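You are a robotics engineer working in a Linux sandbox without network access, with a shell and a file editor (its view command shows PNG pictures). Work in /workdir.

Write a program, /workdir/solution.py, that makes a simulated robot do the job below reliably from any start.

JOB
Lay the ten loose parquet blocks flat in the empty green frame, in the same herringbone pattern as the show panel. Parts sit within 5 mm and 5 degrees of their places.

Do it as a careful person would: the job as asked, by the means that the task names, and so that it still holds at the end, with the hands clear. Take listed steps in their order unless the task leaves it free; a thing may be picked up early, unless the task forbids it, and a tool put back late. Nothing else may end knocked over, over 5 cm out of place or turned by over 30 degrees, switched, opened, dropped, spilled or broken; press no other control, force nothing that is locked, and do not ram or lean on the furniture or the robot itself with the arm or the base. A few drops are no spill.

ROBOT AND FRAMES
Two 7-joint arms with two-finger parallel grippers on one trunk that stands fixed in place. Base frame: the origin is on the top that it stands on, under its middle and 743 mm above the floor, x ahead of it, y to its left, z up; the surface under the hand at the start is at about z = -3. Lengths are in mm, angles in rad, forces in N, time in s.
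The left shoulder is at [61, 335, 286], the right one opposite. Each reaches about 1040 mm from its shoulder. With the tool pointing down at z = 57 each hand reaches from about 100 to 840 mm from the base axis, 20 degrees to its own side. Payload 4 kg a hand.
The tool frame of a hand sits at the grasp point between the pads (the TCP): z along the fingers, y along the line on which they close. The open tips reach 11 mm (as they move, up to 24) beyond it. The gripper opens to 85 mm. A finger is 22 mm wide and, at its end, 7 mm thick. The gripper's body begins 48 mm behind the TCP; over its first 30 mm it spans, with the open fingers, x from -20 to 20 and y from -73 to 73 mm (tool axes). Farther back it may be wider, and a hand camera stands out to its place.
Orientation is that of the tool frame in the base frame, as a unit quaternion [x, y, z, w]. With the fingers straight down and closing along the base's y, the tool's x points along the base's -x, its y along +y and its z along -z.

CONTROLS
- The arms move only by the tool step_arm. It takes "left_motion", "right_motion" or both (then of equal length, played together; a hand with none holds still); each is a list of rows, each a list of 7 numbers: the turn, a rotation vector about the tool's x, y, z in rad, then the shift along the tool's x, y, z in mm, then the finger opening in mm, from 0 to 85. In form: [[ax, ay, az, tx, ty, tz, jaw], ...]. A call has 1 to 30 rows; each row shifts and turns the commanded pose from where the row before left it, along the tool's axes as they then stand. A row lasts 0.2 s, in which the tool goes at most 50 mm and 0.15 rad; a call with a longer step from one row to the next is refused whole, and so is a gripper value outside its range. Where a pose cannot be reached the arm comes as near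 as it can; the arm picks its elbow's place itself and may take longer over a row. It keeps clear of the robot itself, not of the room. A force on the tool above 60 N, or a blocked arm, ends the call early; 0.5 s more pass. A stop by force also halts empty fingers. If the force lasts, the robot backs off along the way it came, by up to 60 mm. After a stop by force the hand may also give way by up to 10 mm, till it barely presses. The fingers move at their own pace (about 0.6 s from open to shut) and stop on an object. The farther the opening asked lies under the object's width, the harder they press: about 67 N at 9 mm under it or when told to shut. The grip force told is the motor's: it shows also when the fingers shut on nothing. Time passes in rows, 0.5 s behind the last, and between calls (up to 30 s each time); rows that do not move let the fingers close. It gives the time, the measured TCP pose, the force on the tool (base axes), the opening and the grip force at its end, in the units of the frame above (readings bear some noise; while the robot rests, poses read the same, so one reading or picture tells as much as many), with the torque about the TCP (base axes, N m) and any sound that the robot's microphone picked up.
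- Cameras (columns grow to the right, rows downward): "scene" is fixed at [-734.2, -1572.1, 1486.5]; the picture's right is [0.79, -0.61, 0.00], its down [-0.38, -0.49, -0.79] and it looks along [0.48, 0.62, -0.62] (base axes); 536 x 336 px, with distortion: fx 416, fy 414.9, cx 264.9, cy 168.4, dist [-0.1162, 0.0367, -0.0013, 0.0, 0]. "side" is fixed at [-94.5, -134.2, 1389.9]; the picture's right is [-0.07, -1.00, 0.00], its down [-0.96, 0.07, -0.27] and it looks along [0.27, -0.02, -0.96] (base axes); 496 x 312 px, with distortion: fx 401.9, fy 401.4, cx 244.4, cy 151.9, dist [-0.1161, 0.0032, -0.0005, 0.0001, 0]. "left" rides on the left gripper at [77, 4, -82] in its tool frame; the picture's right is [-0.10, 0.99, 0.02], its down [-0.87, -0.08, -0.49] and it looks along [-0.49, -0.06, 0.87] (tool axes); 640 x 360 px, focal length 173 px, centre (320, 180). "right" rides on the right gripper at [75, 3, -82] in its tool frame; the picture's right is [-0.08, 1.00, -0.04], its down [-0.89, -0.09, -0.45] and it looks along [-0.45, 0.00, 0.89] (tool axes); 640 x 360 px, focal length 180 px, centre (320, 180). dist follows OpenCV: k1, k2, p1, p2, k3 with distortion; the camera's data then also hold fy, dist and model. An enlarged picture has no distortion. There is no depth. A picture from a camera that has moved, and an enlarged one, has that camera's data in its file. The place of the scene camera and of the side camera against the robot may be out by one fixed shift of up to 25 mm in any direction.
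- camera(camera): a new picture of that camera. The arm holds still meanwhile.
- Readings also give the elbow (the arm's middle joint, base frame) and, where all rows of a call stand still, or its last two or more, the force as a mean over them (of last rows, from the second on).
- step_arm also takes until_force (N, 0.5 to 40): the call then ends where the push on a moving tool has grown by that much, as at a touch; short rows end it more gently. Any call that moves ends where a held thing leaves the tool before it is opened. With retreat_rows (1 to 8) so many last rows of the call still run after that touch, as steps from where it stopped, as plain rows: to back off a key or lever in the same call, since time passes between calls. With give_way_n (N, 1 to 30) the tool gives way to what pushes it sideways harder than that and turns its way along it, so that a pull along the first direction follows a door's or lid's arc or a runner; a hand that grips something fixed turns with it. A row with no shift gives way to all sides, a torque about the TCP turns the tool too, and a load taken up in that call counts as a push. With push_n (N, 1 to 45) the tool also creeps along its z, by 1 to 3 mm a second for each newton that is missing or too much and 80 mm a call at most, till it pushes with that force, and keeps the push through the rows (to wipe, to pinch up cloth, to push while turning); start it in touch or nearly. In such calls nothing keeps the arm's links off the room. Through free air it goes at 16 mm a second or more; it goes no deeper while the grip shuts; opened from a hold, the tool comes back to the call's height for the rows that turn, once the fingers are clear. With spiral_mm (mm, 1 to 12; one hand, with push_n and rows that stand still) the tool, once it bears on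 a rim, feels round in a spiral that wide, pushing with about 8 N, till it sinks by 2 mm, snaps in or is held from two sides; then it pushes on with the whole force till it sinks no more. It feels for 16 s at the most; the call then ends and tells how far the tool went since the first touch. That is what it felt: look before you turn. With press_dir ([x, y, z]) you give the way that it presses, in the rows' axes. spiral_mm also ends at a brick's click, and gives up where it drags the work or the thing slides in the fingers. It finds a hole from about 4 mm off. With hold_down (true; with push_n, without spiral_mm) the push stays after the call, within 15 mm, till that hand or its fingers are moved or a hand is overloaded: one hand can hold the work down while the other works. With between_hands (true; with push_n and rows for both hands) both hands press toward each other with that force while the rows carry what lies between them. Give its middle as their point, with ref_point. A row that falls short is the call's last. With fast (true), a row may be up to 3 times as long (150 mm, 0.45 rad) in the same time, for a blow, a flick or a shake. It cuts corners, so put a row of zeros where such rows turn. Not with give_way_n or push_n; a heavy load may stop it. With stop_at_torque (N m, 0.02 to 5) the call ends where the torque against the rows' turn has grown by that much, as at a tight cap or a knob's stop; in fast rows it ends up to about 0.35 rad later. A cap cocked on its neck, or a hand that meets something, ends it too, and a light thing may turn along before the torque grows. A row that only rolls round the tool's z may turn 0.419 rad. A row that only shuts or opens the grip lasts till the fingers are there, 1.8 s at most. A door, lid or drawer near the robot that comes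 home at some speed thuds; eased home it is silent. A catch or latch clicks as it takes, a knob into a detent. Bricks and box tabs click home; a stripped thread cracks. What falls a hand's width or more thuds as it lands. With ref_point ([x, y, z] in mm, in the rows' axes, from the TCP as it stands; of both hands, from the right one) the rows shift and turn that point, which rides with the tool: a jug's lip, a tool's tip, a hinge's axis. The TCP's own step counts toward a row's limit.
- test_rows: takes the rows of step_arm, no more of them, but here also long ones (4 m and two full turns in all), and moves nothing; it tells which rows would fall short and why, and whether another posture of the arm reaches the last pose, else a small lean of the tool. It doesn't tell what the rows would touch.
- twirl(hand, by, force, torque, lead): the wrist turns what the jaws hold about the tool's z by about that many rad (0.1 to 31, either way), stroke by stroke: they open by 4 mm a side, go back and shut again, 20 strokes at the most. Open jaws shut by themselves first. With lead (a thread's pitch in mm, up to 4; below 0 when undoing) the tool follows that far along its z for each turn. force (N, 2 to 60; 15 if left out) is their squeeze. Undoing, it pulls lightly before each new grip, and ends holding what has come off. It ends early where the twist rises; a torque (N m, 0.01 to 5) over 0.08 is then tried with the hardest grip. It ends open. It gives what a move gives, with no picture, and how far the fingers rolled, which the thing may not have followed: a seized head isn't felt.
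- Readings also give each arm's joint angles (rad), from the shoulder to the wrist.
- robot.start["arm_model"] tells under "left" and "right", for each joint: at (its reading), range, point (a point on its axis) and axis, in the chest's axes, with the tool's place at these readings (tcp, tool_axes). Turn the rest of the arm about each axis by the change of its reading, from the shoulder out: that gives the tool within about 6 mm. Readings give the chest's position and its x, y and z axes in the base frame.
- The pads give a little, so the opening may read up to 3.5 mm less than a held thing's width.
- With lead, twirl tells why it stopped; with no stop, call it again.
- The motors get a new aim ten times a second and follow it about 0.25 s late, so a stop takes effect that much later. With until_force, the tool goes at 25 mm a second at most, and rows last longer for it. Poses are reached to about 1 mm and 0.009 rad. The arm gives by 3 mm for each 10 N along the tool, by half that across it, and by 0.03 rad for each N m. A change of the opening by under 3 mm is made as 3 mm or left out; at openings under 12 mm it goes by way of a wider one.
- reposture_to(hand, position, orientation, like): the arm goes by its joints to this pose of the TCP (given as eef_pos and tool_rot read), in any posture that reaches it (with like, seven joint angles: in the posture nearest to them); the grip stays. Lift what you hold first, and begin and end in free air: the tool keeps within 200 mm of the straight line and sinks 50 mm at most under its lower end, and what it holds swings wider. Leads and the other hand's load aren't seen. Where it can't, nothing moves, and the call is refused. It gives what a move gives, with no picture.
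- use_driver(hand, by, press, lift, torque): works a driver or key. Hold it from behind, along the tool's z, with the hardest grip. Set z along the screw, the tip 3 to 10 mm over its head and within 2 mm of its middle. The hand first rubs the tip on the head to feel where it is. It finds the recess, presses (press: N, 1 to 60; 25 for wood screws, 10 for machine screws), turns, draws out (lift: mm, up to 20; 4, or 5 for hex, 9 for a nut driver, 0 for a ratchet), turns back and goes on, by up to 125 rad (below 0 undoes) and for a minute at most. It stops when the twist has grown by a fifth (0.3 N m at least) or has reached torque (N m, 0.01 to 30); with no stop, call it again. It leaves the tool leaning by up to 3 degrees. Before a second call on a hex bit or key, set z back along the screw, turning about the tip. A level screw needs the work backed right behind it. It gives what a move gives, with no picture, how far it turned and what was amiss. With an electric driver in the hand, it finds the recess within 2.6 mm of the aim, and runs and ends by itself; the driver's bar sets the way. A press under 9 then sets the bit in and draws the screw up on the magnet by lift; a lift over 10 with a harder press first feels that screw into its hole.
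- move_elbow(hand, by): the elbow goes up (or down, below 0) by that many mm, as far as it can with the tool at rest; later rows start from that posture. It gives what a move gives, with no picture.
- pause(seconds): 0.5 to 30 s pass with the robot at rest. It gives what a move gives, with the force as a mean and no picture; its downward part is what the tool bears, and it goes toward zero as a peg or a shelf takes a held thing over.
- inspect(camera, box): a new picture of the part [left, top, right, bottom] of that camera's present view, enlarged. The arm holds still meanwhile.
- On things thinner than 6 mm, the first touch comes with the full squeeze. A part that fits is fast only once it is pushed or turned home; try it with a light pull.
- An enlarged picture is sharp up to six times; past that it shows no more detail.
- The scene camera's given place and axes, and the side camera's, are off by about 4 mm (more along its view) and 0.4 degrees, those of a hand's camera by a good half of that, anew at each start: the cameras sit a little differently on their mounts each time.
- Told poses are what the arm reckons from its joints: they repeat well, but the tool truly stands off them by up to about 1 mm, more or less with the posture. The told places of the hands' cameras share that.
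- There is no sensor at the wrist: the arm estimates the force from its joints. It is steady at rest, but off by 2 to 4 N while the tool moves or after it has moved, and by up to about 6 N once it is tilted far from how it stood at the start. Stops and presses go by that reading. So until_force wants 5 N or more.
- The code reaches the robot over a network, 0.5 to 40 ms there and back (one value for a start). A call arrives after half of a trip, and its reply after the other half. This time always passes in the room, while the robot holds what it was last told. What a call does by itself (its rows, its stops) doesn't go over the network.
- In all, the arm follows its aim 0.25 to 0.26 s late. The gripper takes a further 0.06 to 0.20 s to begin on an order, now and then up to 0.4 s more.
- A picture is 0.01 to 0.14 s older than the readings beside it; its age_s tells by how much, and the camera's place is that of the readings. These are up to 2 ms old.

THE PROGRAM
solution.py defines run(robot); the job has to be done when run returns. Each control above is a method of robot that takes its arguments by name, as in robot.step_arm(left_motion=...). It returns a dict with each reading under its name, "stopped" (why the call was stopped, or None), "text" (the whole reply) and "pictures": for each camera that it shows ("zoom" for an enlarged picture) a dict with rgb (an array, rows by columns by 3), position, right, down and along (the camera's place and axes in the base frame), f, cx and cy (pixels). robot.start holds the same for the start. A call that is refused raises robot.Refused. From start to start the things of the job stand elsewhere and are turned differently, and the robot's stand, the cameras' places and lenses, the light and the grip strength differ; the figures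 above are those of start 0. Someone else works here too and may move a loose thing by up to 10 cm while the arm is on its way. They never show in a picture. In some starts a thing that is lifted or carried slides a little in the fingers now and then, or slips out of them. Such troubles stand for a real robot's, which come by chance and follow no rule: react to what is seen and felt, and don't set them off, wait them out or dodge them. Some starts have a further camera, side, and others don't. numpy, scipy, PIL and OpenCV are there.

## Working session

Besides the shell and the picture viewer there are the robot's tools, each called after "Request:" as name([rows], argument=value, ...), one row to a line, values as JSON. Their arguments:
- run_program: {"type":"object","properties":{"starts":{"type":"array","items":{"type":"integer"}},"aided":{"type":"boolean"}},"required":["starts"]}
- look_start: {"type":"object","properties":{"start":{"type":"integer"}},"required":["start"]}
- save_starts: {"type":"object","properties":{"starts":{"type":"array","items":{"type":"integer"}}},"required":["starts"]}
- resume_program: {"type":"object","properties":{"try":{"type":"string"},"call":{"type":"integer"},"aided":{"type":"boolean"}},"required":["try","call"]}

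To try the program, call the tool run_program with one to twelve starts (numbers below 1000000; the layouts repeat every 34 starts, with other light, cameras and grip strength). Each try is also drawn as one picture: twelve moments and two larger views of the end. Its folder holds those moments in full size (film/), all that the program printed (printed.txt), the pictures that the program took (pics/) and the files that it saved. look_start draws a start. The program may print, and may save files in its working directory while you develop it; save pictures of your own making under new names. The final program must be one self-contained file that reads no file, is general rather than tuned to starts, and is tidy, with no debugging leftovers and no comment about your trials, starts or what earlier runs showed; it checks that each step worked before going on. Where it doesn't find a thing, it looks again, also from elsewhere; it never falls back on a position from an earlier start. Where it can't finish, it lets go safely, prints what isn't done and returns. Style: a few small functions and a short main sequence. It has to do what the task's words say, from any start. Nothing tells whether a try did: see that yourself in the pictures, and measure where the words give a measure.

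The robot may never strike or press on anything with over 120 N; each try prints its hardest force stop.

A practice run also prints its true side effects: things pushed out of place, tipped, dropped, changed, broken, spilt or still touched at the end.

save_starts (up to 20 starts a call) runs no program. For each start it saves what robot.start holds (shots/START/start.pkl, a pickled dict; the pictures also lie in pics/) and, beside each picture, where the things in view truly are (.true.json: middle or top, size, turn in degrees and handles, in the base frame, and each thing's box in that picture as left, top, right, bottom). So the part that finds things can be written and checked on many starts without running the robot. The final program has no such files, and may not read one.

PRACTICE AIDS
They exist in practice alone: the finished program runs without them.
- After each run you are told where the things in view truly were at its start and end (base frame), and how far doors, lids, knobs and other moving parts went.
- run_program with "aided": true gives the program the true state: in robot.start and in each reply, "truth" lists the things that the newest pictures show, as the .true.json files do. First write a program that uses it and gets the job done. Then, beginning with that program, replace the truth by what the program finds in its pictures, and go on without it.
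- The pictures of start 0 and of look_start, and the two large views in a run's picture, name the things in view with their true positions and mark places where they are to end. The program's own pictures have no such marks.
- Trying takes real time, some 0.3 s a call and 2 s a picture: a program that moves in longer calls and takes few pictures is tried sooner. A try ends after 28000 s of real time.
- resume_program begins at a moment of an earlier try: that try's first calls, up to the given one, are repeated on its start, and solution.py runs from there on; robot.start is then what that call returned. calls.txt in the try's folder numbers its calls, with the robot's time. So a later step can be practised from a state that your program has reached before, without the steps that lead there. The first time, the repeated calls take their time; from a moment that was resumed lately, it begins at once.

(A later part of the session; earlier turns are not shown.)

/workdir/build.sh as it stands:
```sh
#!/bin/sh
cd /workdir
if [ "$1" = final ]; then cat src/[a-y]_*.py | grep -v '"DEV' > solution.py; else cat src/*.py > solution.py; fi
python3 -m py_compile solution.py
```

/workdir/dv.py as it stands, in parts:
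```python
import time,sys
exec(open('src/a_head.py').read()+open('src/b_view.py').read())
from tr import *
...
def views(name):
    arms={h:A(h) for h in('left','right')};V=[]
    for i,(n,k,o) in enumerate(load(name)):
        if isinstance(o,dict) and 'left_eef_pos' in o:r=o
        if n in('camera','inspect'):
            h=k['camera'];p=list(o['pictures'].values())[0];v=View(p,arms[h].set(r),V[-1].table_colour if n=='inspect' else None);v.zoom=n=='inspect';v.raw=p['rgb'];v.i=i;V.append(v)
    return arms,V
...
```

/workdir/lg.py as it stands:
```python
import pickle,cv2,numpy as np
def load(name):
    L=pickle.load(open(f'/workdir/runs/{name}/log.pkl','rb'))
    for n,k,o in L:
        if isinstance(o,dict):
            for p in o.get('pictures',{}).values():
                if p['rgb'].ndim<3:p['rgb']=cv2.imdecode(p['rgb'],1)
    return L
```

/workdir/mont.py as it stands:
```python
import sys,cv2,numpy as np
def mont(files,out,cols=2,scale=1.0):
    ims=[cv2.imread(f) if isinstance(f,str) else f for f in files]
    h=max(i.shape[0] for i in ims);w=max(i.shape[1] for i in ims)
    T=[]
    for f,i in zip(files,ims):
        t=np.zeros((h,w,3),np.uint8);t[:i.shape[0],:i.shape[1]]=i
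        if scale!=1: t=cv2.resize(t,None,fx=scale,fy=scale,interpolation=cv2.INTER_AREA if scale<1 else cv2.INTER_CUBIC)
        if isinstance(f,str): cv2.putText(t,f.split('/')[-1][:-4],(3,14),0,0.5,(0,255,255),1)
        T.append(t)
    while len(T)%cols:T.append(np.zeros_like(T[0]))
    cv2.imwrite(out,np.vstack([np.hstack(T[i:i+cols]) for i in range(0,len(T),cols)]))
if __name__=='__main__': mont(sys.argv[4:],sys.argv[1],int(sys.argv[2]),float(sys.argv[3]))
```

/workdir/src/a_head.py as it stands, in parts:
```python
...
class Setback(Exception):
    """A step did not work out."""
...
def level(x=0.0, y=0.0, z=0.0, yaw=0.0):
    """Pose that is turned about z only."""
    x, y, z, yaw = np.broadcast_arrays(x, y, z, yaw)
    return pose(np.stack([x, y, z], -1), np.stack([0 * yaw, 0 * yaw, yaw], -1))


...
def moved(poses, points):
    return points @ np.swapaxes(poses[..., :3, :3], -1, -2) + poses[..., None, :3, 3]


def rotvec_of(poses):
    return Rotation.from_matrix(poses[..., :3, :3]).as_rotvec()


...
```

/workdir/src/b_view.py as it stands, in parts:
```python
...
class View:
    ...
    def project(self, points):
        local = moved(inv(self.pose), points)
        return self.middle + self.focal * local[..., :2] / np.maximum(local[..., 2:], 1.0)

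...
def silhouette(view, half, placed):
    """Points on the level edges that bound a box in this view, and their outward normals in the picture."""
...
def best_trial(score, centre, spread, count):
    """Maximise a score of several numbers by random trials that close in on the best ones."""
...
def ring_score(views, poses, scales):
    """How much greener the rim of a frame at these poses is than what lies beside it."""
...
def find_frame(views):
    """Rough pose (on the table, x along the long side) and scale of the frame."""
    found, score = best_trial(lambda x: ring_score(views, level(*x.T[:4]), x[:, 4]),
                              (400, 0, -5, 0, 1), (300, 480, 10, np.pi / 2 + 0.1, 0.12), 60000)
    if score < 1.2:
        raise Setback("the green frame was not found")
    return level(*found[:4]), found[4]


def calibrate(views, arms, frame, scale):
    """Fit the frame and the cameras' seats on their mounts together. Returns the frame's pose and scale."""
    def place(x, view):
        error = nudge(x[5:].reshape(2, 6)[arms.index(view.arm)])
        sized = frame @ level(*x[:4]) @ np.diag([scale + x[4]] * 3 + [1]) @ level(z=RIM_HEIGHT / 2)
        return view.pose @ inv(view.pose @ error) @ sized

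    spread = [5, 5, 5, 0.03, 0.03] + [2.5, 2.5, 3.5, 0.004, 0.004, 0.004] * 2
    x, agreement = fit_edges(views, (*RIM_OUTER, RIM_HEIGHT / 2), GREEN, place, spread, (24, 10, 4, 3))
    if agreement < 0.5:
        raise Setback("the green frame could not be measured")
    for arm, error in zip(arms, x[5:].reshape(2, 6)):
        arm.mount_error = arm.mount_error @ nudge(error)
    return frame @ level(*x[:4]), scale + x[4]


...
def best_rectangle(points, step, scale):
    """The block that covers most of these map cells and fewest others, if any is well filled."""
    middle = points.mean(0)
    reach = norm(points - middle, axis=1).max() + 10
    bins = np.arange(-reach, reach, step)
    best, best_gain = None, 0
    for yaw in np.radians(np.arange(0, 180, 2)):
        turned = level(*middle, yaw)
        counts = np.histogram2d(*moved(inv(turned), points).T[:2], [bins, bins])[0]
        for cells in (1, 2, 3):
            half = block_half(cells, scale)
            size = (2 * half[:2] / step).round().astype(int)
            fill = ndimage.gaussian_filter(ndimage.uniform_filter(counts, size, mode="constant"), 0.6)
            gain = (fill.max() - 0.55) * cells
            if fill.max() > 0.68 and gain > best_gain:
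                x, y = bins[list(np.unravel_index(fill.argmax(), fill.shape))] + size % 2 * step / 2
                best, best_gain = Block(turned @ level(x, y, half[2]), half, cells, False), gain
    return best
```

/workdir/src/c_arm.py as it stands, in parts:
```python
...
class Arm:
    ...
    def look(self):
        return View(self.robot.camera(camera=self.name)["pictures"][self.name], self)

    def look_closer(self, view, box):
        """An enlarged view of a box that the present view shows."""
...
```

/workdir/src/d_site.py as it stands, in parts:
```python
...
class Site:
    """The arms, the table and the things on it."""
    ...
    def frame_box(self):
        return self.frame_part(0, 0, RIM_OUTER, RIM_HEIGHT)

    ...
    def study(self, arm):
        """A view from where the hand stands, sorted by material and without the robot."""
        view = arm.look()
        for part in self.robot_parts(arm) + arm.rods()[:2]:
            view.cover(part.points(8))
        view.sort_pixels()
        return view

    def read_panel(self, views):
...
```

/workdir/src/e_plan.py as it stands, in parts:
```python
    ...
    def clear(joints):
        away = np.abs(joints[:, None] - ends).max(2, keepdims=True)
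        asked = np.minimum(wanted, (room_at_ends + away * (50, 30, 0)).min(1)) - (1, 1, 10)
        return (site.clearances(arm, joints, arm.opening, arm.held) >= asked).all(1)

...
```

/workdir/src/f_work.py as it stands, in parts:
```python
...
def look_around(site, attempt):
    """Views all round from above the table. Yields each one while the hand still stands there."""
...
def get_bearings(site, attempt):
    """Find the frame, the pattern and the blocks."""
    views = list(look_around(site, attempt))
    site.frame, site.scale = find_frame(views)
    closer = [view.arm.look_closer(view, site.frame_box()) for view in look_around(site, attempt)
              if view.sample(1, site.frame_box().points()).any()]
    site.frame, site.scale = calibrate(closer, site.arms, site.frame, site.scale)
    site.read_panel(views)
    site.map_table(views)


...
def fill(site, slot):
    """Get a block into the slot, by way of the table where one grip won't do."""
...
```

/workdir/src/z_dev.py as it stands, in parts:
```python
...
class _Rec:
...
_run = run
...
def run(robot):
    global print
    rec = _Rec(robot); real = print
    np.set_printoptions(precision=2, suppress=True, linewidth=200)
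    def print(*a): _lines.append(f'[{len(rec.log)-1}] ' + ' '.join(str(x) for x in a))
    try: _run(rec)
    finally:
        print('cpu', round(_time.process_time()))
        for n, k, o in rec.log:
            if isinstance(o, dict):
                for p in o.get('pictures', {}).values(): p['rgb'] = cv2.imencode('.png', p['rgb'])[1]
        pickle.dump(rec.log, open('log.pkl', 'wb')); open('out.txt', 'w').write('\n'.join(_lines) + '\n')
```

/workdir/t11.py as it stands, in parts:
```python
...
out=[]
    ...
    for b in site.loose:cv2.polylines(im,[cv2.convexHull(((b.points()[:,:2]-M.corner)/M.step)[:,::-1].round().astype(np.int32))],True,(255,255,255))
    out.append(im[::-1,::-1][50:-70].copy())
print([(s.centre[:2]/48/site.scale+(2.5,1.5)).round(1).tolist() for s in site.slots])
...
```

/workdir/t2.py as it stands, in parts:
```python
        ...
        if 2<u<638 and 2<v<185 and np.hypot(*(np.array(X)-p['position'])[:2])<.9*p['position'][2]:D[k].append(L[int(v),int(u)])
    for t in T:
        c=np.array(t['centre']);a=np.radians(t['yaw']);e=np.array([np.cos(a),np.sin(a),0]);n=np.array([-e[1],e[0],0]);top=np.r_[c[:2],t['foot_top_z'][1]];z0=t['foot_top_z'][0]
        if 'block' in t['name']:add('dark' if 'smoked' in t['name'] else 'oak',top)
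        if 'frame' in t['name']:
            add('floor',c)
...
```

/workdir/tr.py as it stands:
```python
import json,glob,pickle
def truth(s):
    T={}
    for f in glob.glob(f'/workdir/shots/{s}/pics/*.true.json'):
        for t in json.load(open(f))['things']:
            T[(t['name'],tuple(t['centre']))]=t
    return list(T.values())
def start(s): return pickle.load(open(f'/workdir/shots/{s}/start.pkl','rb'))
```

View /workdir/v/m.png

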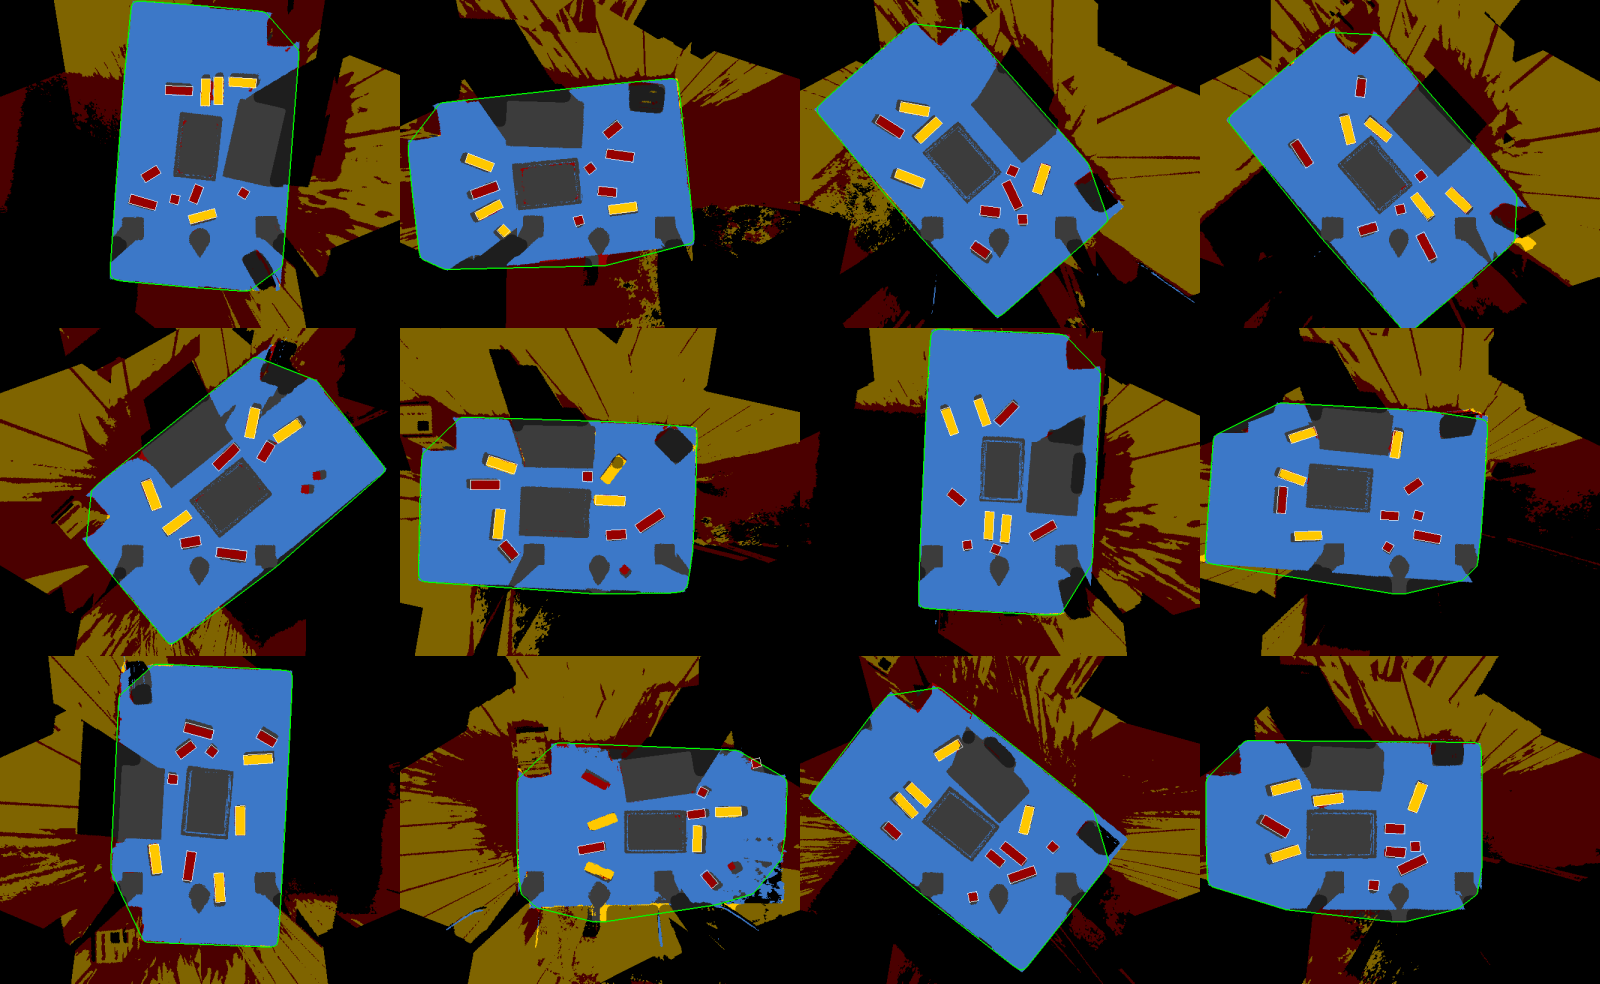

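```bash
cd /workdir && python3 - <<'E'
s=open('src/b_view.py').read()
s=s.replace("(24, 10, 4, 3))","(8, 4, 2))")
s=s.replace('''    found, score = best_trial(lambda x: ring_score(views, level(*x.T[:4]), x[:, 4]),
                              (400, 0, -5, 0, 1), (300, 480, 10, np.pi / 2 + 0.1, 0.12), 60000)
    if score < 1.2:
        raise Setback("the green frame was not found")
''','''    found, _ = best_trial(lambda x: ring_score(views, level(*x.T[:4]), x[:, 4]),
                          (400, 0, -5, 0, 1), (300, 480, 10, np.pi / 2 + 0.1, 0.12), 60000)
''').replace('"the green frame could not be measured"','"the green frame was not found"').replace('"""Rough pose (on the table','"""The likeliest pose (on the table')
open('src/b_view.py','w').write(s)
s=open('src/f_work.py').read()
a=s.index("    views = list(look_around(site, attempt))\n    site.frame, site.scale = find");b=s.index("    site.read_panel(views)")
s=s[:a]+'''    views, closer = [], []
    for view in look_around(site, attempt):
        views.append(view)
        site.frame, site.scale = find_frame(views)
        closer.append(view.arm.look_closer(view, site.frame_box()))
    for pictures in (views, closer):
        site.frame, site.scale = calibrate(pictures, site.arms, site.frame, site.scale)
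'''+s[b:]
open('src/f_work.py','w').write(s)
s=open('t11.py').read()
s=s.replace("    out.append(im[::-1,::-1][50:-70].copy())","""    for t in T:
        if 'block' in t['name'] and min(norm(t['centre']-b.centre) for b in site.loose)>15:
            c=(np.array(t['centre'][:2])-M.corner)/3;out.append(cv2.getRectSubPix(im,(70,70),(c[1],c[0])))
            for v in V:out.append(cv2.getRectSubPix(v.rgb[...,::-1].astype(np.uint8)//(2-v.clear[...,None]),(70,70),tuple(np.clip(v.project(np.array([t['centre']]))[0],-99,999))))""").replace("4,.6)","7,2)")
open('t11.py','w').write(s)
E
python3 t11.py
```

```text
3 [1.16 0.82] [ 7.24 -1.27] -1.7 12.4 1/0/0.87 1/0/0.98 1/0/0.99 1/0/0.99 3/-0/0.97 1/0/0.95 2/1/0.86 4/1/0.79 3/0/0.91 3/-0/0.95 10 4.1
4 [ 0.78 -2.38] [-9.91 -0.14] -1.0 -0.6 47/1/0.72!! 4/0/0.76 10/-1/0.85 2/-0/0.84 11/-0/0.82 2/-0/0.84 2/-0/0.66 11/-0/0.80 2/0/0.83 3/-1/0.72 10 3.8
5 [1.   0.11] [-1.74  1.63] 0.8 3.2 3/-0/0.82 0/0/0.98 1/-1/0.98 1/-0/0.98 0/-0/0.91 1/-0/0.83 1/-0/0.98 1/-0/0.94 2/-1/0.85 1/0/0.95 10 3.8
10 [-0.5   1.44] [-6.06  3.9 ] 0.1 1.0 4/0/0.91 2/-0/0.97 2/0/0.88 2/-0/0.99 3/-1/0.75 1/-0/0.98 3/-1/0.91 1/0/0.80 1/-0/0.84 1/-1/0.84 10 3.8
12 [-0.85 -0.17] [-0.97 -2.03] -0.8 8.2 2/-0/0.90 2/0/0.97 1/0/0.82 1/0/0.85 1/-1/0.95 2/-1/0.87 3/-0/0.90 2/0/0.99 8 3.8
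14 [ 0.81 -0.78] [-10.21  -1.54] 1.3 -4.7 4/-0/0.65 4/0/0.78 3/-0/0.79 6/-0/0.91 1/-0/0.73 2/-0/0.77 5/0/0.89 1/-0/0.54 2/1/0.66 5/0/0.74 10 3.8
16 [-0.29  0.27] [1.12 2.32] -0.8 5.8 2/1/0.92 2/-0/0.97 2/1/0.78 1/0/0.90 1/0/0.75 1/0/0.97 1/-0/0.86 1/0/0.92 1/0/0.94 9 3.7
21 [-1.25 -4.37] [-13.74  -4.03] 0.9 0.4 8/2/0.63 5/0/0.86 12/0/0.64 2/0/0.88 4/0/0.78 13/-1/0.93 1/-0/0.65 11/1/0.79 7/0/0.91 13/1/0.86 10 3.8
24 [-0.84 -1.41] [ 0.27 -6.79] 0.7 2.1 5/-1/0.87 4/-0/0.82 3/-1/0.64 1/-0/0.88 2/-0/0.73 4/0/0.96 2/0/0.76 3/-0/0.73 5/0/0.88 5/0/0.81 10 4.0
27 [0.55 1.6 ] [-7.99  0.19] 0.5 1.0 4/0/0.81 2/0/0.87 1/-0/0.90 5/-1/0.88 1/0/0.72 6/-0/0.79 6/-1/0.87 2/0/0.56 1/-0/0.87 291/14/0.84!! 10 3.9
28 [ 0.46 -0.76] [-10.19   1.64] 0.4 5.1 3/-0/0.81 1/-1/0.77 3/-1/0.91 2/-0/0.81 1/0/0.91 6/-0/0.97 2/-2/0.71 4/0/0.92 5/0/0.94 7/-1/0.78 10 3.9
33 [ 2.16 -0.71] [-6.11 -3.74] -1.1 -1.6 7/-0/0.67 5/-0/0.84 6/0/0.98 4/-0/0.73 3/-0/0.89 5/-0/0.85 2/-0/0.75 2/0/0.63 3/-0/0.58 7/-1/0.68 311/18/0.46!! 10 4.0
[[1.0, 0.0], [0.0, 2.0], [3.0, 0.0], [2.0, 1.0], [1.0, 2.5], [4.0, 0.5], [3.0, 2.0], [2.0, 3.0], [5.0, 1.0], [4.0, 3.0]]
```

View /workdir/v/m.png

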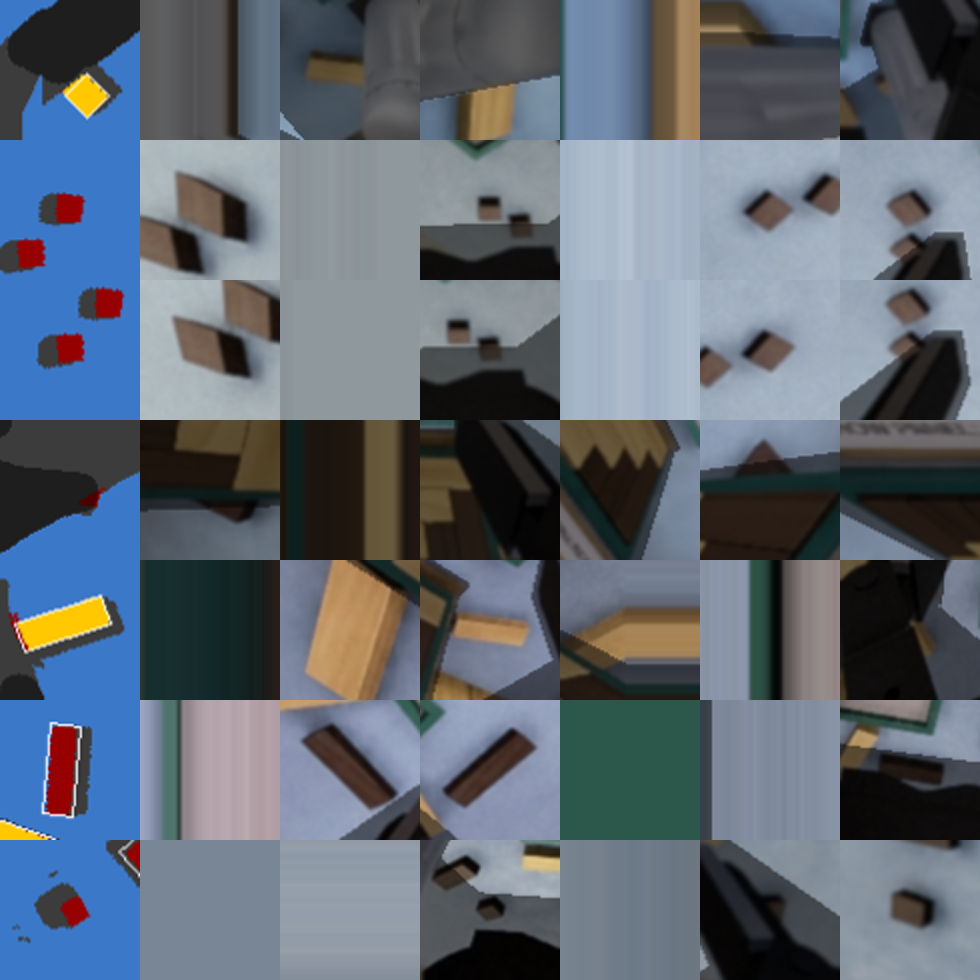

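```bash
cd /workdir && python3 - <<'E'
s=open('src/b_view.py').read()
s=s.replace("best, best_gain = None, 0","best, best_gain = None, -0.2").replace("if fill.max() > 0.68 and gain > best_gain:","if gain > best_gain:").replace(", if any is well filled.",", unless it is mostly empty.")
open('src/b_view.py','w').write(s)
s=open('src/z_dev.py').read()
s=s.replace("    try: _run(rec)\n","    try: _run(rec)\n    except Exception:\n        import traceback; print(traceback.format_exc()); real('CRASH')\n")
open('src/z_dev.py','w').write(s)
E
./build.sh
```

```text
(no output)
```

Request:
run_program(starts=[0,7,21], aided=true)

```text
start 0: the program ran to its end; ended at 238 s after 150 calls; force stops 0; side effects: hb block0 is still touched; picture: runs/009_start0/film.png
truly, at the start (base frame, mm): long smoked oak block middle [372.0, 160.0, 7.0], turned 90.0 degrees; long oak block middle [128.0, 152.0, 7.0], turned -39.0 degrees; long oak block middle [263.0, 181.0, 7.0], turned 72.0 degrees; short smoked oak block middle [182.0, -366.0, 7.0], turned 74.0 degrees; long oak block middle [598.0, 190.0, 7.0], turned 143.0 degrees; square smoked oak block middle [125.0, -532.0, 7.0], turned 175.0 degrees; square smoked oak block middle [499.0, -399.0, 7.0], turned -97.0 degrees; short smoked oak block middle [390.0, -381.0, 7.0], turned -38.0 degrees; long oak block middle [457.0, -266.0, 7.0], turned 103.0 degrees; long smoked oak block middle [391.0, -579.0, 7.0], turned -157.0 degrees; show panel middle [627.0, -177.0, 134.0], turned -93.0 degrees; parquet frame middle [287.0, -117.0, 9.0], turned -92.0 degrees
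truly, at the end (base frame, mm): long smoked oak block middle [537.0, 75.0, 7.0], turned 0.0 degrees; long oak block middle [128.0, 152.0, 7.0], turned -39.0 degrees; long oak block middle [263.0, 181.0, 7.0], turned 72.0 degrees; short smoked oak block middle [182.0, -366.0, 7.0], turned 74.0 degrees; long oak block middle [220.0, -46.0, 19.0], turned 88.0 degrees; square smoked oak block middle [125.0, -532.0, 7.0], turned 175.0 degrees; square smoked oak block middle [499.0, -399.0, 7.0], turned -97.0 degrees; short smoked oak block middle [390.0, -381.0, 7.0], turned -38.0 degrees; long oak block middle [457.0, -266.0, 7.0], turned 103.0 degrees; long smoked oak block middle [391.0, -579.0, 7.0], turned -157.0 degrees; parquet frame middle [287.0, -117.0, 9.0], turned -92.0 degrees; show panel middle [627.0, -177.0, 134.0], turned -93.0 degrees; wax carton middle [672.0, 465.0, 55.0], turned -88.0 degrees

start 7: the program ran to its end; ended at 935 s after 623 calls; force stops 0; side effects: none; picture: runs/009_start7/film.png
truly, at the start (base frame, mm): long smoked oak block middle [360.0, -280.0, 10.0], turned -82.0 degrees; long oak block middle [446.0, -311.0, 10.0], turned -78.0 degrees; long oak block middle [220.0, 262.0, 10.0], turned 82.0 degrees; short smoked oak block middle [284.0, -397.0, 10.0], turned -142.0 degrees; long oak block middle [412.0, 289.0, 10.0], turned -94.0 degrees; square smoked oak block middle [-9.0, -199.0, 10.0], turned -153.0 degrees; square smoked oak block middle [568.0, -238.0, 10.0], turned 36.0 degrees; short smoked oak block middle [257.0, -245.0, 10.0], turned 161.0 degrees; long oak block middle [596.0, 282.0, 10.0], turned -116.0 degrees; long smoked oak block middle [88.0, 169.0, 10.0], turned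 -56.0 degrees; show panel middle [624.0, -14.0, 127.0], turned -91.0 degrees; parquet frame middle [289.0, -8.0, 13.0], turned -91.0 degrees
truly, at the end (base frame, mm): long smoked oak block middle [313.0, 135.0, 23.0], turned -1.0 degrees; long oak block middle [258.0, 34.0, 23.0], turned -91.0 degrees; long oak block middle [209.0, 86.0, 23.0], turned 89.0 degrees; short smoked oak block middle [231.0, -68.0, 23.0], turned -1.0 degrees; long oak block middle [309.0, -18.0, 23.0], turned 89.0 degrees; square smoked oak block middle [206.0, -17.0, 23.0], turned -1.0 degrees; square smoked oak block middle [361.0, 33.0, 23.0], turned 179.0 degrees; short smoked oak block middle [338.0, 84.0, 23.0], turned 179.0 degrees; long oak block middle [360.0, -70.0, 23.0], turned -91.0 degrees; long smoked oak block middle [256.0, -122.0, 23.0], turned -1.0 degrees; parquet frame middle [285.0, 6.0, 13.0], turned -91.0 degrees; show panel middle [624.0, -14.0, 127.0], turned -91.0 degrees

start 21: the program ran to its end; ended at 166 s after 88 calls; force stops 0; side effects: none; picture: runs/009_start21/film.png
truly, at the start (base frame, mm): long smoked oak block middle [147.0, -139.0, 10.0], turned 79.0 degrees; long oak block middle [152.0, 466.0, 10.0], turned 92.0 degrees; long oak block middle [619.0, 11.0, 10.0], turned 171.0 degrees; short smoked oak block middle [405.0, -69.0, 10.0], turned 127.0 degrees; long oak block middle [453.0, 546.0, 10.0], turned -111.0 degrees; square smoked oak block middle [257.0, -94.0, 10.0], turned 74.0 degrees; square smoked oak block middle [93.0, 56.0, 10.0], turned -123.0 degrees; short smoked oak block middle [255.0, 46.0, 10.0], turned -93.0 degrees; long oak block middle [670.0, 492.0, 10.0], turned -72.0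 degrees; long smoked oak block middle [335.0, 598.0, 10.0], turned -4.0 degrees; parquet frame middle [394.0, 293.0, 12.0], turned -95.0 degrees; show panel middle [687.0, 216.0, 128.0], turned -98.0 degrees
truly, at the end (base frame, mm): long smoked oak block middle [147.0, -139.0, 10.0], turned 79.0 degrees; long oak block middle [152.0, 466.0, 10.0], turned 92.0 degrees; long oak block middle [619.0, 11.0, 10.0], turned 171.0 degrees; short smoked oak block middle [405.0, -69.0, 10.0], turned 127.0 degrees; long oak block middle [453.0, 546.0, 10.0], turned -111.0 degrees; square smoked oak block middle [257.0, -94.0, 10.0], turned 74.0 degrees; square smoked oak block middle [93.0, 56.0, 10.0], turned -123.0 degrees; short smoked oak block middle [255.0, 46.0, 10.0], turned -93.0 degrees; long oak block middle [670.0, 492.0, 10.0], turned -72.0 degrees; long smoked oak block middle [335.0, 598.0, 10.0], turned -4.0 degrees; parquet frame middle [394.0, 293.0, 12.0], turned -95.0 degrees
```

```bash
cd /workdir; for s in 0 21; do cut -c1-170 runs/009_start$s/out.txt | sed 's/DEV //'; done; grep -v push runs/009_start7/out.txt | cut -c1-150 | sed 's/DEV //' | head -70
```

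```text
[23] loose 10 [ 288.12 -117.43    4.86] 0.9380978026194903
[27] height error -7.2369840401204755
[31] pick right (3, np.True_) [127.79 150.32   7.9 ] [ 0.23 -0.8  -0.14] 0.51 lean [0. 0.] shift 0.0
[31] Trying again: a block is not where it was
[44] loose 10 laid 0
[47] pick left (3, np.True_) [598.22 190.06   7.91] [-1.02 -0.51 -0.31] 0.71 lean [0. 0.] shift 0.0
[53] held [-1.42 -0.56  3.71] [-0.04  0.27  0.3 ] 0.95
[53] lay [-67.54 -67.54  21.58] [0. 0.] tips 16.0
[56] held [ 2.89  0.06 -0.82] [-0.01 -1.   -0.23] 0.91
[59]  push 2 False -1.4 of 8.0 [-0.8, 1.0, 0.0]
[61]  push 0 True 0.2 of 2.0 [-0.1, -1.1, -1.3]
[63]  push 1 True -0.5 of 2.0 [1.9, 0.0, -0.5]
[68]  press 0.1
[72] pick left (3, np.False_) [371.42 159.95   7.87] [-1.94 -0.67 -0.37] 0.93 lean [0. 0.] shift 0.0
[78] held [ 0.31 -0.4   2.97] [-0.07 -0.69  0.15] 0.96
[78] lay [-112.57   22.51   21.58] [0. 0.] tips 15.5
[80] held [ 0.43 -0.16 -3.32] [-0.04 -4.15  0.04] 0.84
[83]  push 2 True 19.2 of 17.6 [-1.1, 0.7, 0.7]
[84]  push 2 False 18.6 of 17.6 [-4.0, -0.4, 6.3]
[84] Trying again: something is in the way of a block
[85] aside [490.  90.]
[87] held [-0.69  0.07  3.05] [-0.03  4.09 -0.05] 0.96
[105] loose 10 laid 1
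[108] pick right (3, np.False_) [ 390.72 -570.25    7.94] [-2.45 -6.93 -0.15] 0.54 lean [0. 0.] shift 0.0
[108] Trying again: a block is not where it was
[123] loose 9 laid 1
[128] pick right (3, np.False_) [491.19  93.62   7.92] [ 1.25 -2.21 -0.16] 0.48 lean [0. 0.] shift 0.0
[128] Trying again: a block is not where it was
[142] loose 11 laid 1
[146] pick left (3, np.False_) [492.3   89.94   7.88] [ 3.04  1.13 -0.37] 0.89 lean [0. 0.] shift 0.0
[150] Trying again: the fingers missed a block
[150] Not done: a block could not be laid
[150] cpu 28
[22] loose 10 [393.2  289.71   5.71] 0.9521657104755414
[26] height error -5.861236536942968
[30] pick left (3, np.True_) [449.83 538.72  10.32] [ 6.85  0.05 -0.06] 0.69 lean [0. 0.] shift 0.0
[30] Trying again: a block is not where it was
[43] loose 10 laid 0
[47] pick left (3, np.True_) [663.07 484.68  10.31] [ 3.7  -8.2  -0.16] 0.47 lean [0. 0.] shift 0.0
[47] Trying again: a block is not where it was
[61] loose 10 laid 0
[68] pick left (3, np.True_) [450.7  542.03  10.29] [ 5.9  -0.19 -0.18] 0.6 lean [0. 0.] shift 0.0
[68] Trying again: a block is not where it was
[82] loose 10 laid 0
[88] pick left (3, np.True_) [159.94 455.83  10.31] [ 8.17  5.45 -0.23] 0.52 lean [-0.35  0.  ] shift 3.0
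[88] Trying again: a block is not where it was
[88] Not done: a block could not be laid
[88] cpu 20
[22] loose 10 [289.4   -8.92  -0.72] 1.0754746649388032
[26] height error -0.31168807690337097
[30] pick right (3, np.True_) [220.83 260.91  10.75] [ 0.12  1.39 -0.4 ] 0.99 lean [0. 0.] shift 0.0
[36] held [ 0.76 -0.4   0.78] [-0.01 -0.37  0.03] 0.94
[36] lay [-77.43 -77.43  24.74] [0. 0.] tips 15.0
[38] held [0.09 0.29 0.43] [ 0.01  1.03 -0.13] 0.89
[50]  press -0.0
[54] pick right (3, np.False_) [ 359.98 -281.25   10.78] [ 2.11  0.15 -0.15] 0.91 lean [0. 0.] shift 0.0
[60] held [ 0.5  -0.33  0.51] [-0.01 -0.16 -0.02] 0.92
[60] lay [-129.06   25.81   24.74] [0. 0.] tips 15.1
[62] held [ 0.87 -0.14  0.58] [-0.    0.39 -0.01] 0.83
[76]  press 0.1
[82] pick right (1, np.False_) [ 567.62 -239.73   10.77] [ 0.85  1.76 -0.28] 0.76 lean [0.   0.51] shift -0.0
[89] held [-0.65 -0.    0.17] [-0.06  1.43  0.1 ] 0.94
[89] lay [ 25.81 -77.43  24.74] [inf  0.] tips 14.1
[93] held [-0.54 -0.   -0.11] [-0.01 -0.22 -0.  ] 0.98
[97] Trying again: something is in the way of a block
[98] aside [250. 240.]
[101] held [0.33 0.   0.06] [-0.01  0.09  0.  ] 1.0
[120] loose 9 laid 2
[124] pick left (1, np.False_) [ -10.16 -198.87   10.79] [-0.27 -2.69 -0.27] 0.75 lean [0. 0.] shift 0.0
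[131] held [-2.21 -0.68  3.55] [-0.03  2.7  -0.04] 0.9
[131] lay [ 25.81 -77.43  24.74] [1.5 1.5] tips 17.3
[133] held [ 0.68 -0.25 -0.1 ] [-0.01  0.33 -0.  ] 0.97
[145]  press 0.1
[149] pick left (3, np.True_) [413.14 288.38  10.77] [ 1.86 -0.28 -0.42] 0.73 lean [0. 0.] shift 0.0
[155] held [-0.16 -0.94  2.36] [-0.05 -0.07 -0.35] 0.95
[155] lay [-25.81 -25.81  24.74] [2.09 2.1 ] tips 16.7
[157] held [-0.62  0.05 -0.13] [-0.01  0.22  0.07] 0.91
[165] Trying again: something is in the way of a block
[166] aside [430. 240.]
[168] held [ 0.53  0.08 -0.32] [ 0.   -0.33 -0.04] 0.95
[186] loose 10 laid 3
[190] pick left (3, np.True_) [596.51 282.35  10.76] [-1.2   1.93 -0.45] 0.67 lean [0. 0.] shift 0.0
[190] Trying again: a block is not where it was
[204] loose 9 laid 3
[210] pick left (3, np.True_) [429.23 237.81  10.75] [ 1.66 -1.82 -0.43] 0.75 lean [0. 0.] shift 0.0
[216] held [-0.5  -0.69  1.77] [-0.04 -0.18 -0.17] 0.95
[216] lay [-25.81 -25.81  24.74] [3.59 9.6 ] tips 16.9
[218] held [ 0.26 -0.11  0.49] [ 0.   -0.43  0.07] 0.87
[226] Trying again: something is in the way of a block
[227] aside [370. 270.]
[229] held [-1.42 -0.29 -0.06] [-0.01  0.49  0.11] 0.97
[248] loose 8 laid 3
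[252] pick right (3, np.True_) [ 444.97 -313.26   10.76] [ 1.54 -0.92 -0.49] 0.98 lean [0. 0.] shift 0.0
[258] held [-0.61 -0.1   1.35] [-0.   -0.32  0.  ] 0.96
[258] lay [-25.81 -25.81  24.74] [5.1 5.1] tips 15.7
[260] held [ 0.59 -0.23 -1.06] [-0.01  0.07 -0.02] 0.92
[273]  press 0.1
[278] pick right (2, np.False_) [ 282.6  -397.56   10.78] [ 1.2  -0.36 -0.19] 1.0 lean [-0.18  0.  ] shift 1.0
[284] held [-0.26 -0.45  0.79] [-0.04  0.28  0.08] 0.97
[284] lay [-77.43  51.62  24.74] [2.09 2.11] tips 15.5
[287] held [-0.1   0.25  0.11] [-0.01 -0.05  0.09] 0.77
[297] Trying again: something is in the way of a block
[298] aside [ 460. -270.]
[300] held [ 0.4  -0.24 -0.17] [-0.01 -0.07 -0.03] 0.96
[318] loose 6 laid 4
[321] pick left (2, np.False_) [ 256.31 -245.65   10.78] [ 0.16 -1.77 -0.28] 0.75 lean [0. 0.] shift 0.0
[327] held [-1.14 -0.67  1.83] [-0.05  0.54 -0.1 ] 0.96
[327] lay [-77.43  51.62  24.74] [3.6  3.59] tips 16.6
[329] held [ 0.09 -0.22 -1.27] [-0.05 -2.34  0.07] 0.91
[344]  press 0.2
[351] pick right (2, np.False_) [ 459.87 -271.61   10.77] [ 1.39 -0.06 -0.22] 1.0 lean [0. 0.] shift 0.0
[357] held [-0.15 -0.45  0.46] [-0.    0.09 -0.06] 0.96
[357] lay [ 77.43 -51.62  24.74] [2.19 2.18] tips 15.3
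[359] held [0.11 0.08 0.07] [-0.06 -0.3   0.09] 0.93
[365] Trying again: something is in the way of a block
[366] aside [ 400. -300.]
[368] held [-0.35 -0.04  0.18] [0.02 0.27 0.07] 0.97
[386] loose 5 laid 5
```

View /workdir/runs/009_start7/film.png

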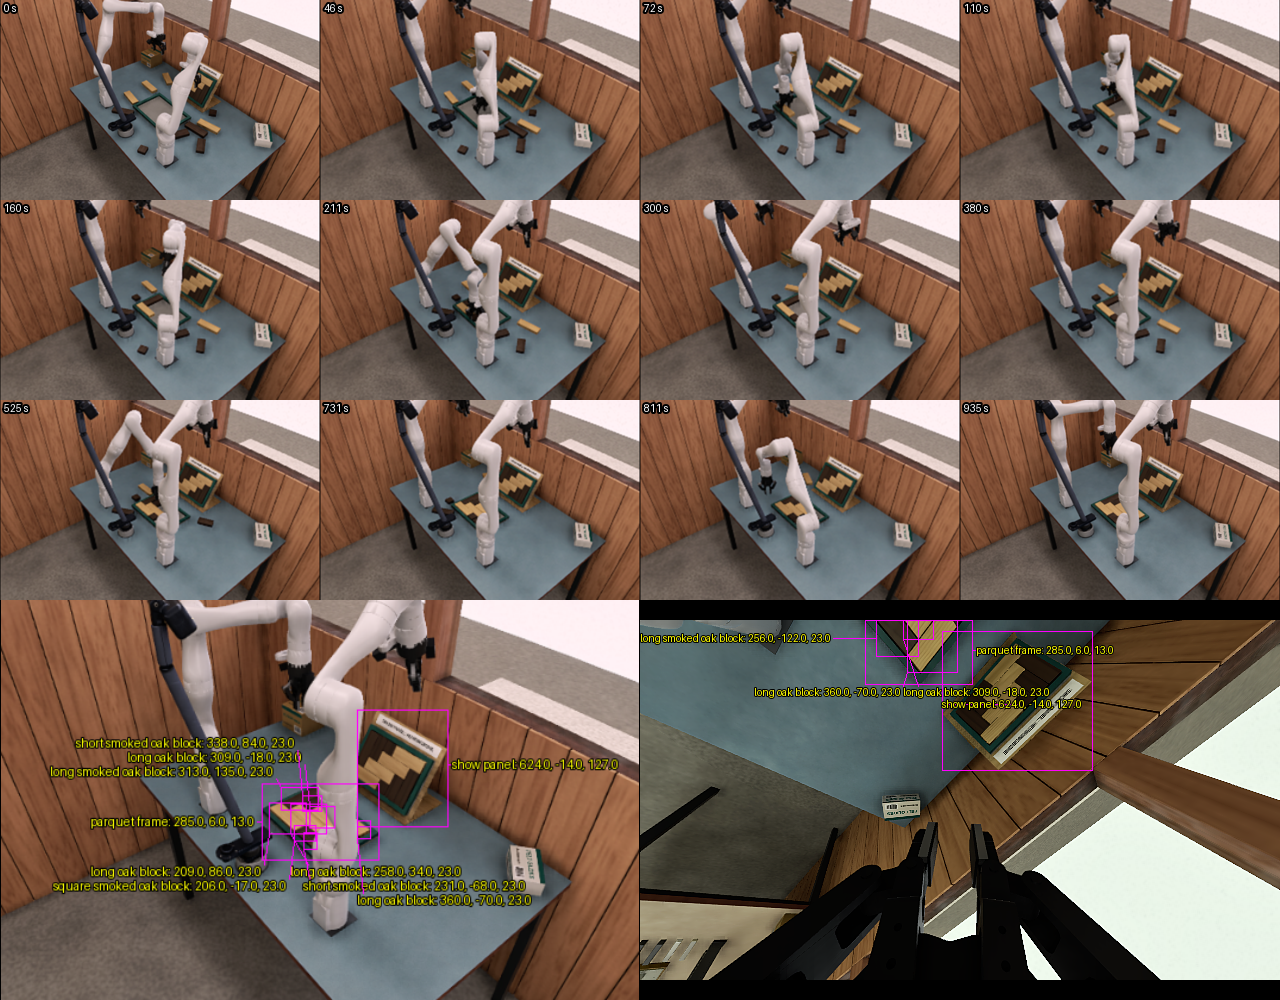

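```bash
cd /workdir && cat > dv.py <<'E'
import time,sys,glob,pickle
exec(''.join(open(f).read() for f in sorted(glob.glob('/workdir/src/[a-y]_*.py'))))
from lg import load
from mont import mont
np.set_printoptions(precision=2,suppress=True,linewidth=200)
class R:pass
class Log:
    def __init__(s,name):
        s.L=load(name);s.r=R();s.r.start=s.L[0][2];s.site=Site(s.r);s.pics=[i for i,e in enumerate(s.L) if e[0] in('camera','inspect')]
    def seek(s,i):
        rd=[o for n,k,o in s.L[:i+1] if isinstance(o,dict) and 'left_eef_pos' in o][-1]
        for a in s.site.arms:a.reading=rd;a.aim=a.pose
    def view(s,i,study=False):
        s.seek(i);n,k,o=s.L[i];h=k['camera'];p=list(o['pictures'].values())[0];s.r.camera=lambda camera:{'pictures':{h:p}}
        a=s.site.arms[h=='right'];v=s.site.study(a) if study else a.look();v.raw=p['rgb'];v.i=i;return v
    def truth(s,i):return s.L[i][2].get('truth',[])
    def thing(s,name,i):return [t for j in range(i+1) if isinstance(s.L[j][2],dict) for t in s.truth(j) if name in t['name']][-1]
def draw(v,half,P,z=1):
    im=cv2.resize(v.raw[...,::-1],None,fx=z,fy=z,interpolation=cv2.INTER_CUBIC)
    pts,n=silhouette(v,half,P)
    for p in v.project(moved(P,pts)):cv2.circle(im,tuple((((p+.5)*z-.5)*16).round().astype(int)),16,(0,0,255),-1,cv2.LINE_AA,4)
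    return im
E
cat > t12.py <<'E'
exec(open('dv.py').read())
for s in (0,7,21):
    G=Log(f'009_start{s}');S=G.site;V=[G.view(i,True) for i in G.pics[:12:2]];Z=[G.view(i) for i in G.pics[1:12:2]];t=G.thing('frame',22)
    print(s,t['centre'],t['foot_top_z'],t['size'][0]/324.4)
    S.frame,S.scale=find_frame(V);print('  ',S.frame[:3,3],S.scale)
    for W in (V,V,Z,Z,Z):
        S.frame,S.scale=calibrate(W,S.arms,S.frame,S.scale);print('  ',S.frame[:3,3],round(S.scale,4),*[np.r_[a.mount_error[:3,3],rotvec_of(a.mount_error)*1e3] for a in S.arms])
    b=S.frame_box()
    if s==0:mont([draw(v,b.half,b.pose) for v in Z],'v/m.png',3,1)
E
python3 t12.py; grep -B3 -A0 "in the way" runs/009_start7/out.txt | grep push | sed 's/DEV //'
```

```text
0 [287.0, -117.0, 9.0] [-3.0, 22.0] 0.9586929716399507
   [ 285.08 -115.87   -6.51] 0.9792912802440614
   [ 287.34 -116.8    -1.11] 0.9523 [ 4.49 -1.27  1.1   0.68 -4.56 -0.77] [-0.7   0.43  0.69 -1.57 -2.06  0.17]
   [ 287.86 -117.22    1.18] 0.9434 [ 5.52 -0.26  0.63  0.38 -5.85 -1.13] [-0.47 -0.14  2.88 -2.02 -2.93  0.96]
   [ 288.3  -117.41    3.31] 0.9367 [ 4.5  -0.38 -0.56  1.07 -5.81  0.45] [ 0.77 -1.13  4.13 -3.15 -6.32  2.55]
   [ 288.35 -117.37    3.41] 0.9365 [ 4.38 -0.02 -0.51  1.49 -6.02  1.27] [ 1.44 -1.44  4.09 -3.83 -7.86  2.95]
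   [ 288.36 -117.35    3.49] 0.9365 [ 4.37  0.1  -0.54  1.61 -6.11  1.48] [ 1.78 -1.58  3.99 -4.18 -8.54  2.94]
7 [289.0, -8.0, 13.0] [-1.0, 26.0] 1.0758323057953145
   [289.36  -9.98  -7.31] 1.1004911536409114
   [289.22  -8.91  -3.02] 1.0781 [-1.56 -1.27 -2.34  2.25 -1.9   3.4 ] [-0.61 -1.73  1.52 -0.68  1.91 -1.46]
   [289.1   -8.97  -3.03] 1.0783 [-1.79 -1.21 -2.47  2.37 -1.78  4.15] [-0.91 -2.08  1.37 -1.42  2.54 -1.87]
   [289.39  -8.92  -2.4 ] 1.0754 [-1.65 -1.25 -2.31  2.27 -2.45  4.53] [-0.35 -2.34  1.48 -1.33  1.76 -1.45]
   [289.39  -8.91  -2.45] 1.0754 [-1.61 -1.28 -2.26  2.27 -2.53  4.53] [-0.28 -2.39  1.51 -1.37  1.63 -1.45]
   [289.39  -8.91  -2.51] 1.0754 [-1.6  -1.31 -2.21  2.27 -2.54  4.52] [-0.27 -2.42  1.56 -1.38  1.61 -1.45]
21 [394.0, 293.0, 12.0] [-1.0, 25.0] 0.9741060419235512
   [396.57 295.89  -9.51] 0.9974603651381551
   [393.08 289.35   5.68] 0.9494 [-0.69 -0.78  5.02  0.05 -1.72  0.1 ] [-1.74 -1.44  1.63 -2.47 -2.2  -5.18]
   [392.76 288.62   6.98] 0.9448 [-0.6  -1.    6.33  0.15 -2.12  0.17] [-1.28 -1.48  0.74 -2.59 -2.94 -5.63]
   [393.18 289.63   5.33] 0.9516 [-0.47 -0.67  4.97  0.49 -1.99 -0.04] [-1.38 -2.7   0.32 -5.75 -3.02 -5.23]
   [393.25 289.85   5.07] 0.9532 [-0.45 -0.47  4.43  0.58 -1.89 -0.23] [-1.98 -2.98  0.43 -6.47 -2.04 -5.11]
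   [393.27 289.94   5.02] 0.954 [-0.44 -0.35  4.13  0.62 -1.83 -0.33] [-2.31 -3.05  0.43 -6.7  -1.49 -5.04]
[96]  push 2 True 23.7 of 12.4 [-0.6, 0.7, 0.8]
[97]  push 2 True 23.7 of 12.4 [-0.1, 0.7, 0.4]
[162]  push 0 False -4.5 of 2.0 [-2.0, -4.8, -0.4]
[164]  push 1 True 3.2 of 2.0 [-0.5, -0.8, 1.1]
[165]  push 1 True 2.8 of 2.0 [-0.6, -1.0, 1.4]
[223]  push 0 True 1.9 of 2.0 [-0.7, -1.5, -1.4]
[225]  push 1 True 2.4 of 2.0 [-1.1, -0.6, -0.1]
[226]  push 1 True 2.3 of 2.0 [-0.9, -0.2, 0.2]
[294]  push 2 False 1.3 of 10.5 [0.8, -2.9, 2.2]
[296]  push 0 True 4.4 of 2.0 [0.2, -2.5, 0.1]
[297]  push 0 True 3.3 of 2.0 [1.1, 0.0, -0.1]
[362]  push 2 True 1.9 of 10.9 [1.2, -0.6, 2.1]
[364]  push 0 True 3.9 of 2.0 [1.3, -2.7, -1.0]
[365]  push 0 True 4.0 of 2.0 [0.6, -3.4, -0.3]
[457]  push 1 False -6.7 of 2.0 [3.5, -0.8, 2.8]
[459]  push 2 True 19.9 of 10.4 [1.0, -1.8, 0.5]
[460]  push 2 True 19.9 of 10.4 [1.3, -1.1, 0.4]
[557]  push 1 False -4.3 of 2.0 [4.9, -1.6, 1.8]
[559]  push 2 True 17.9 of 8.8 [2.3, -1.6, 0.1]
[560]  push 2 True 18.0 of 8.8 [3.1, -0.8, 0.7]
```

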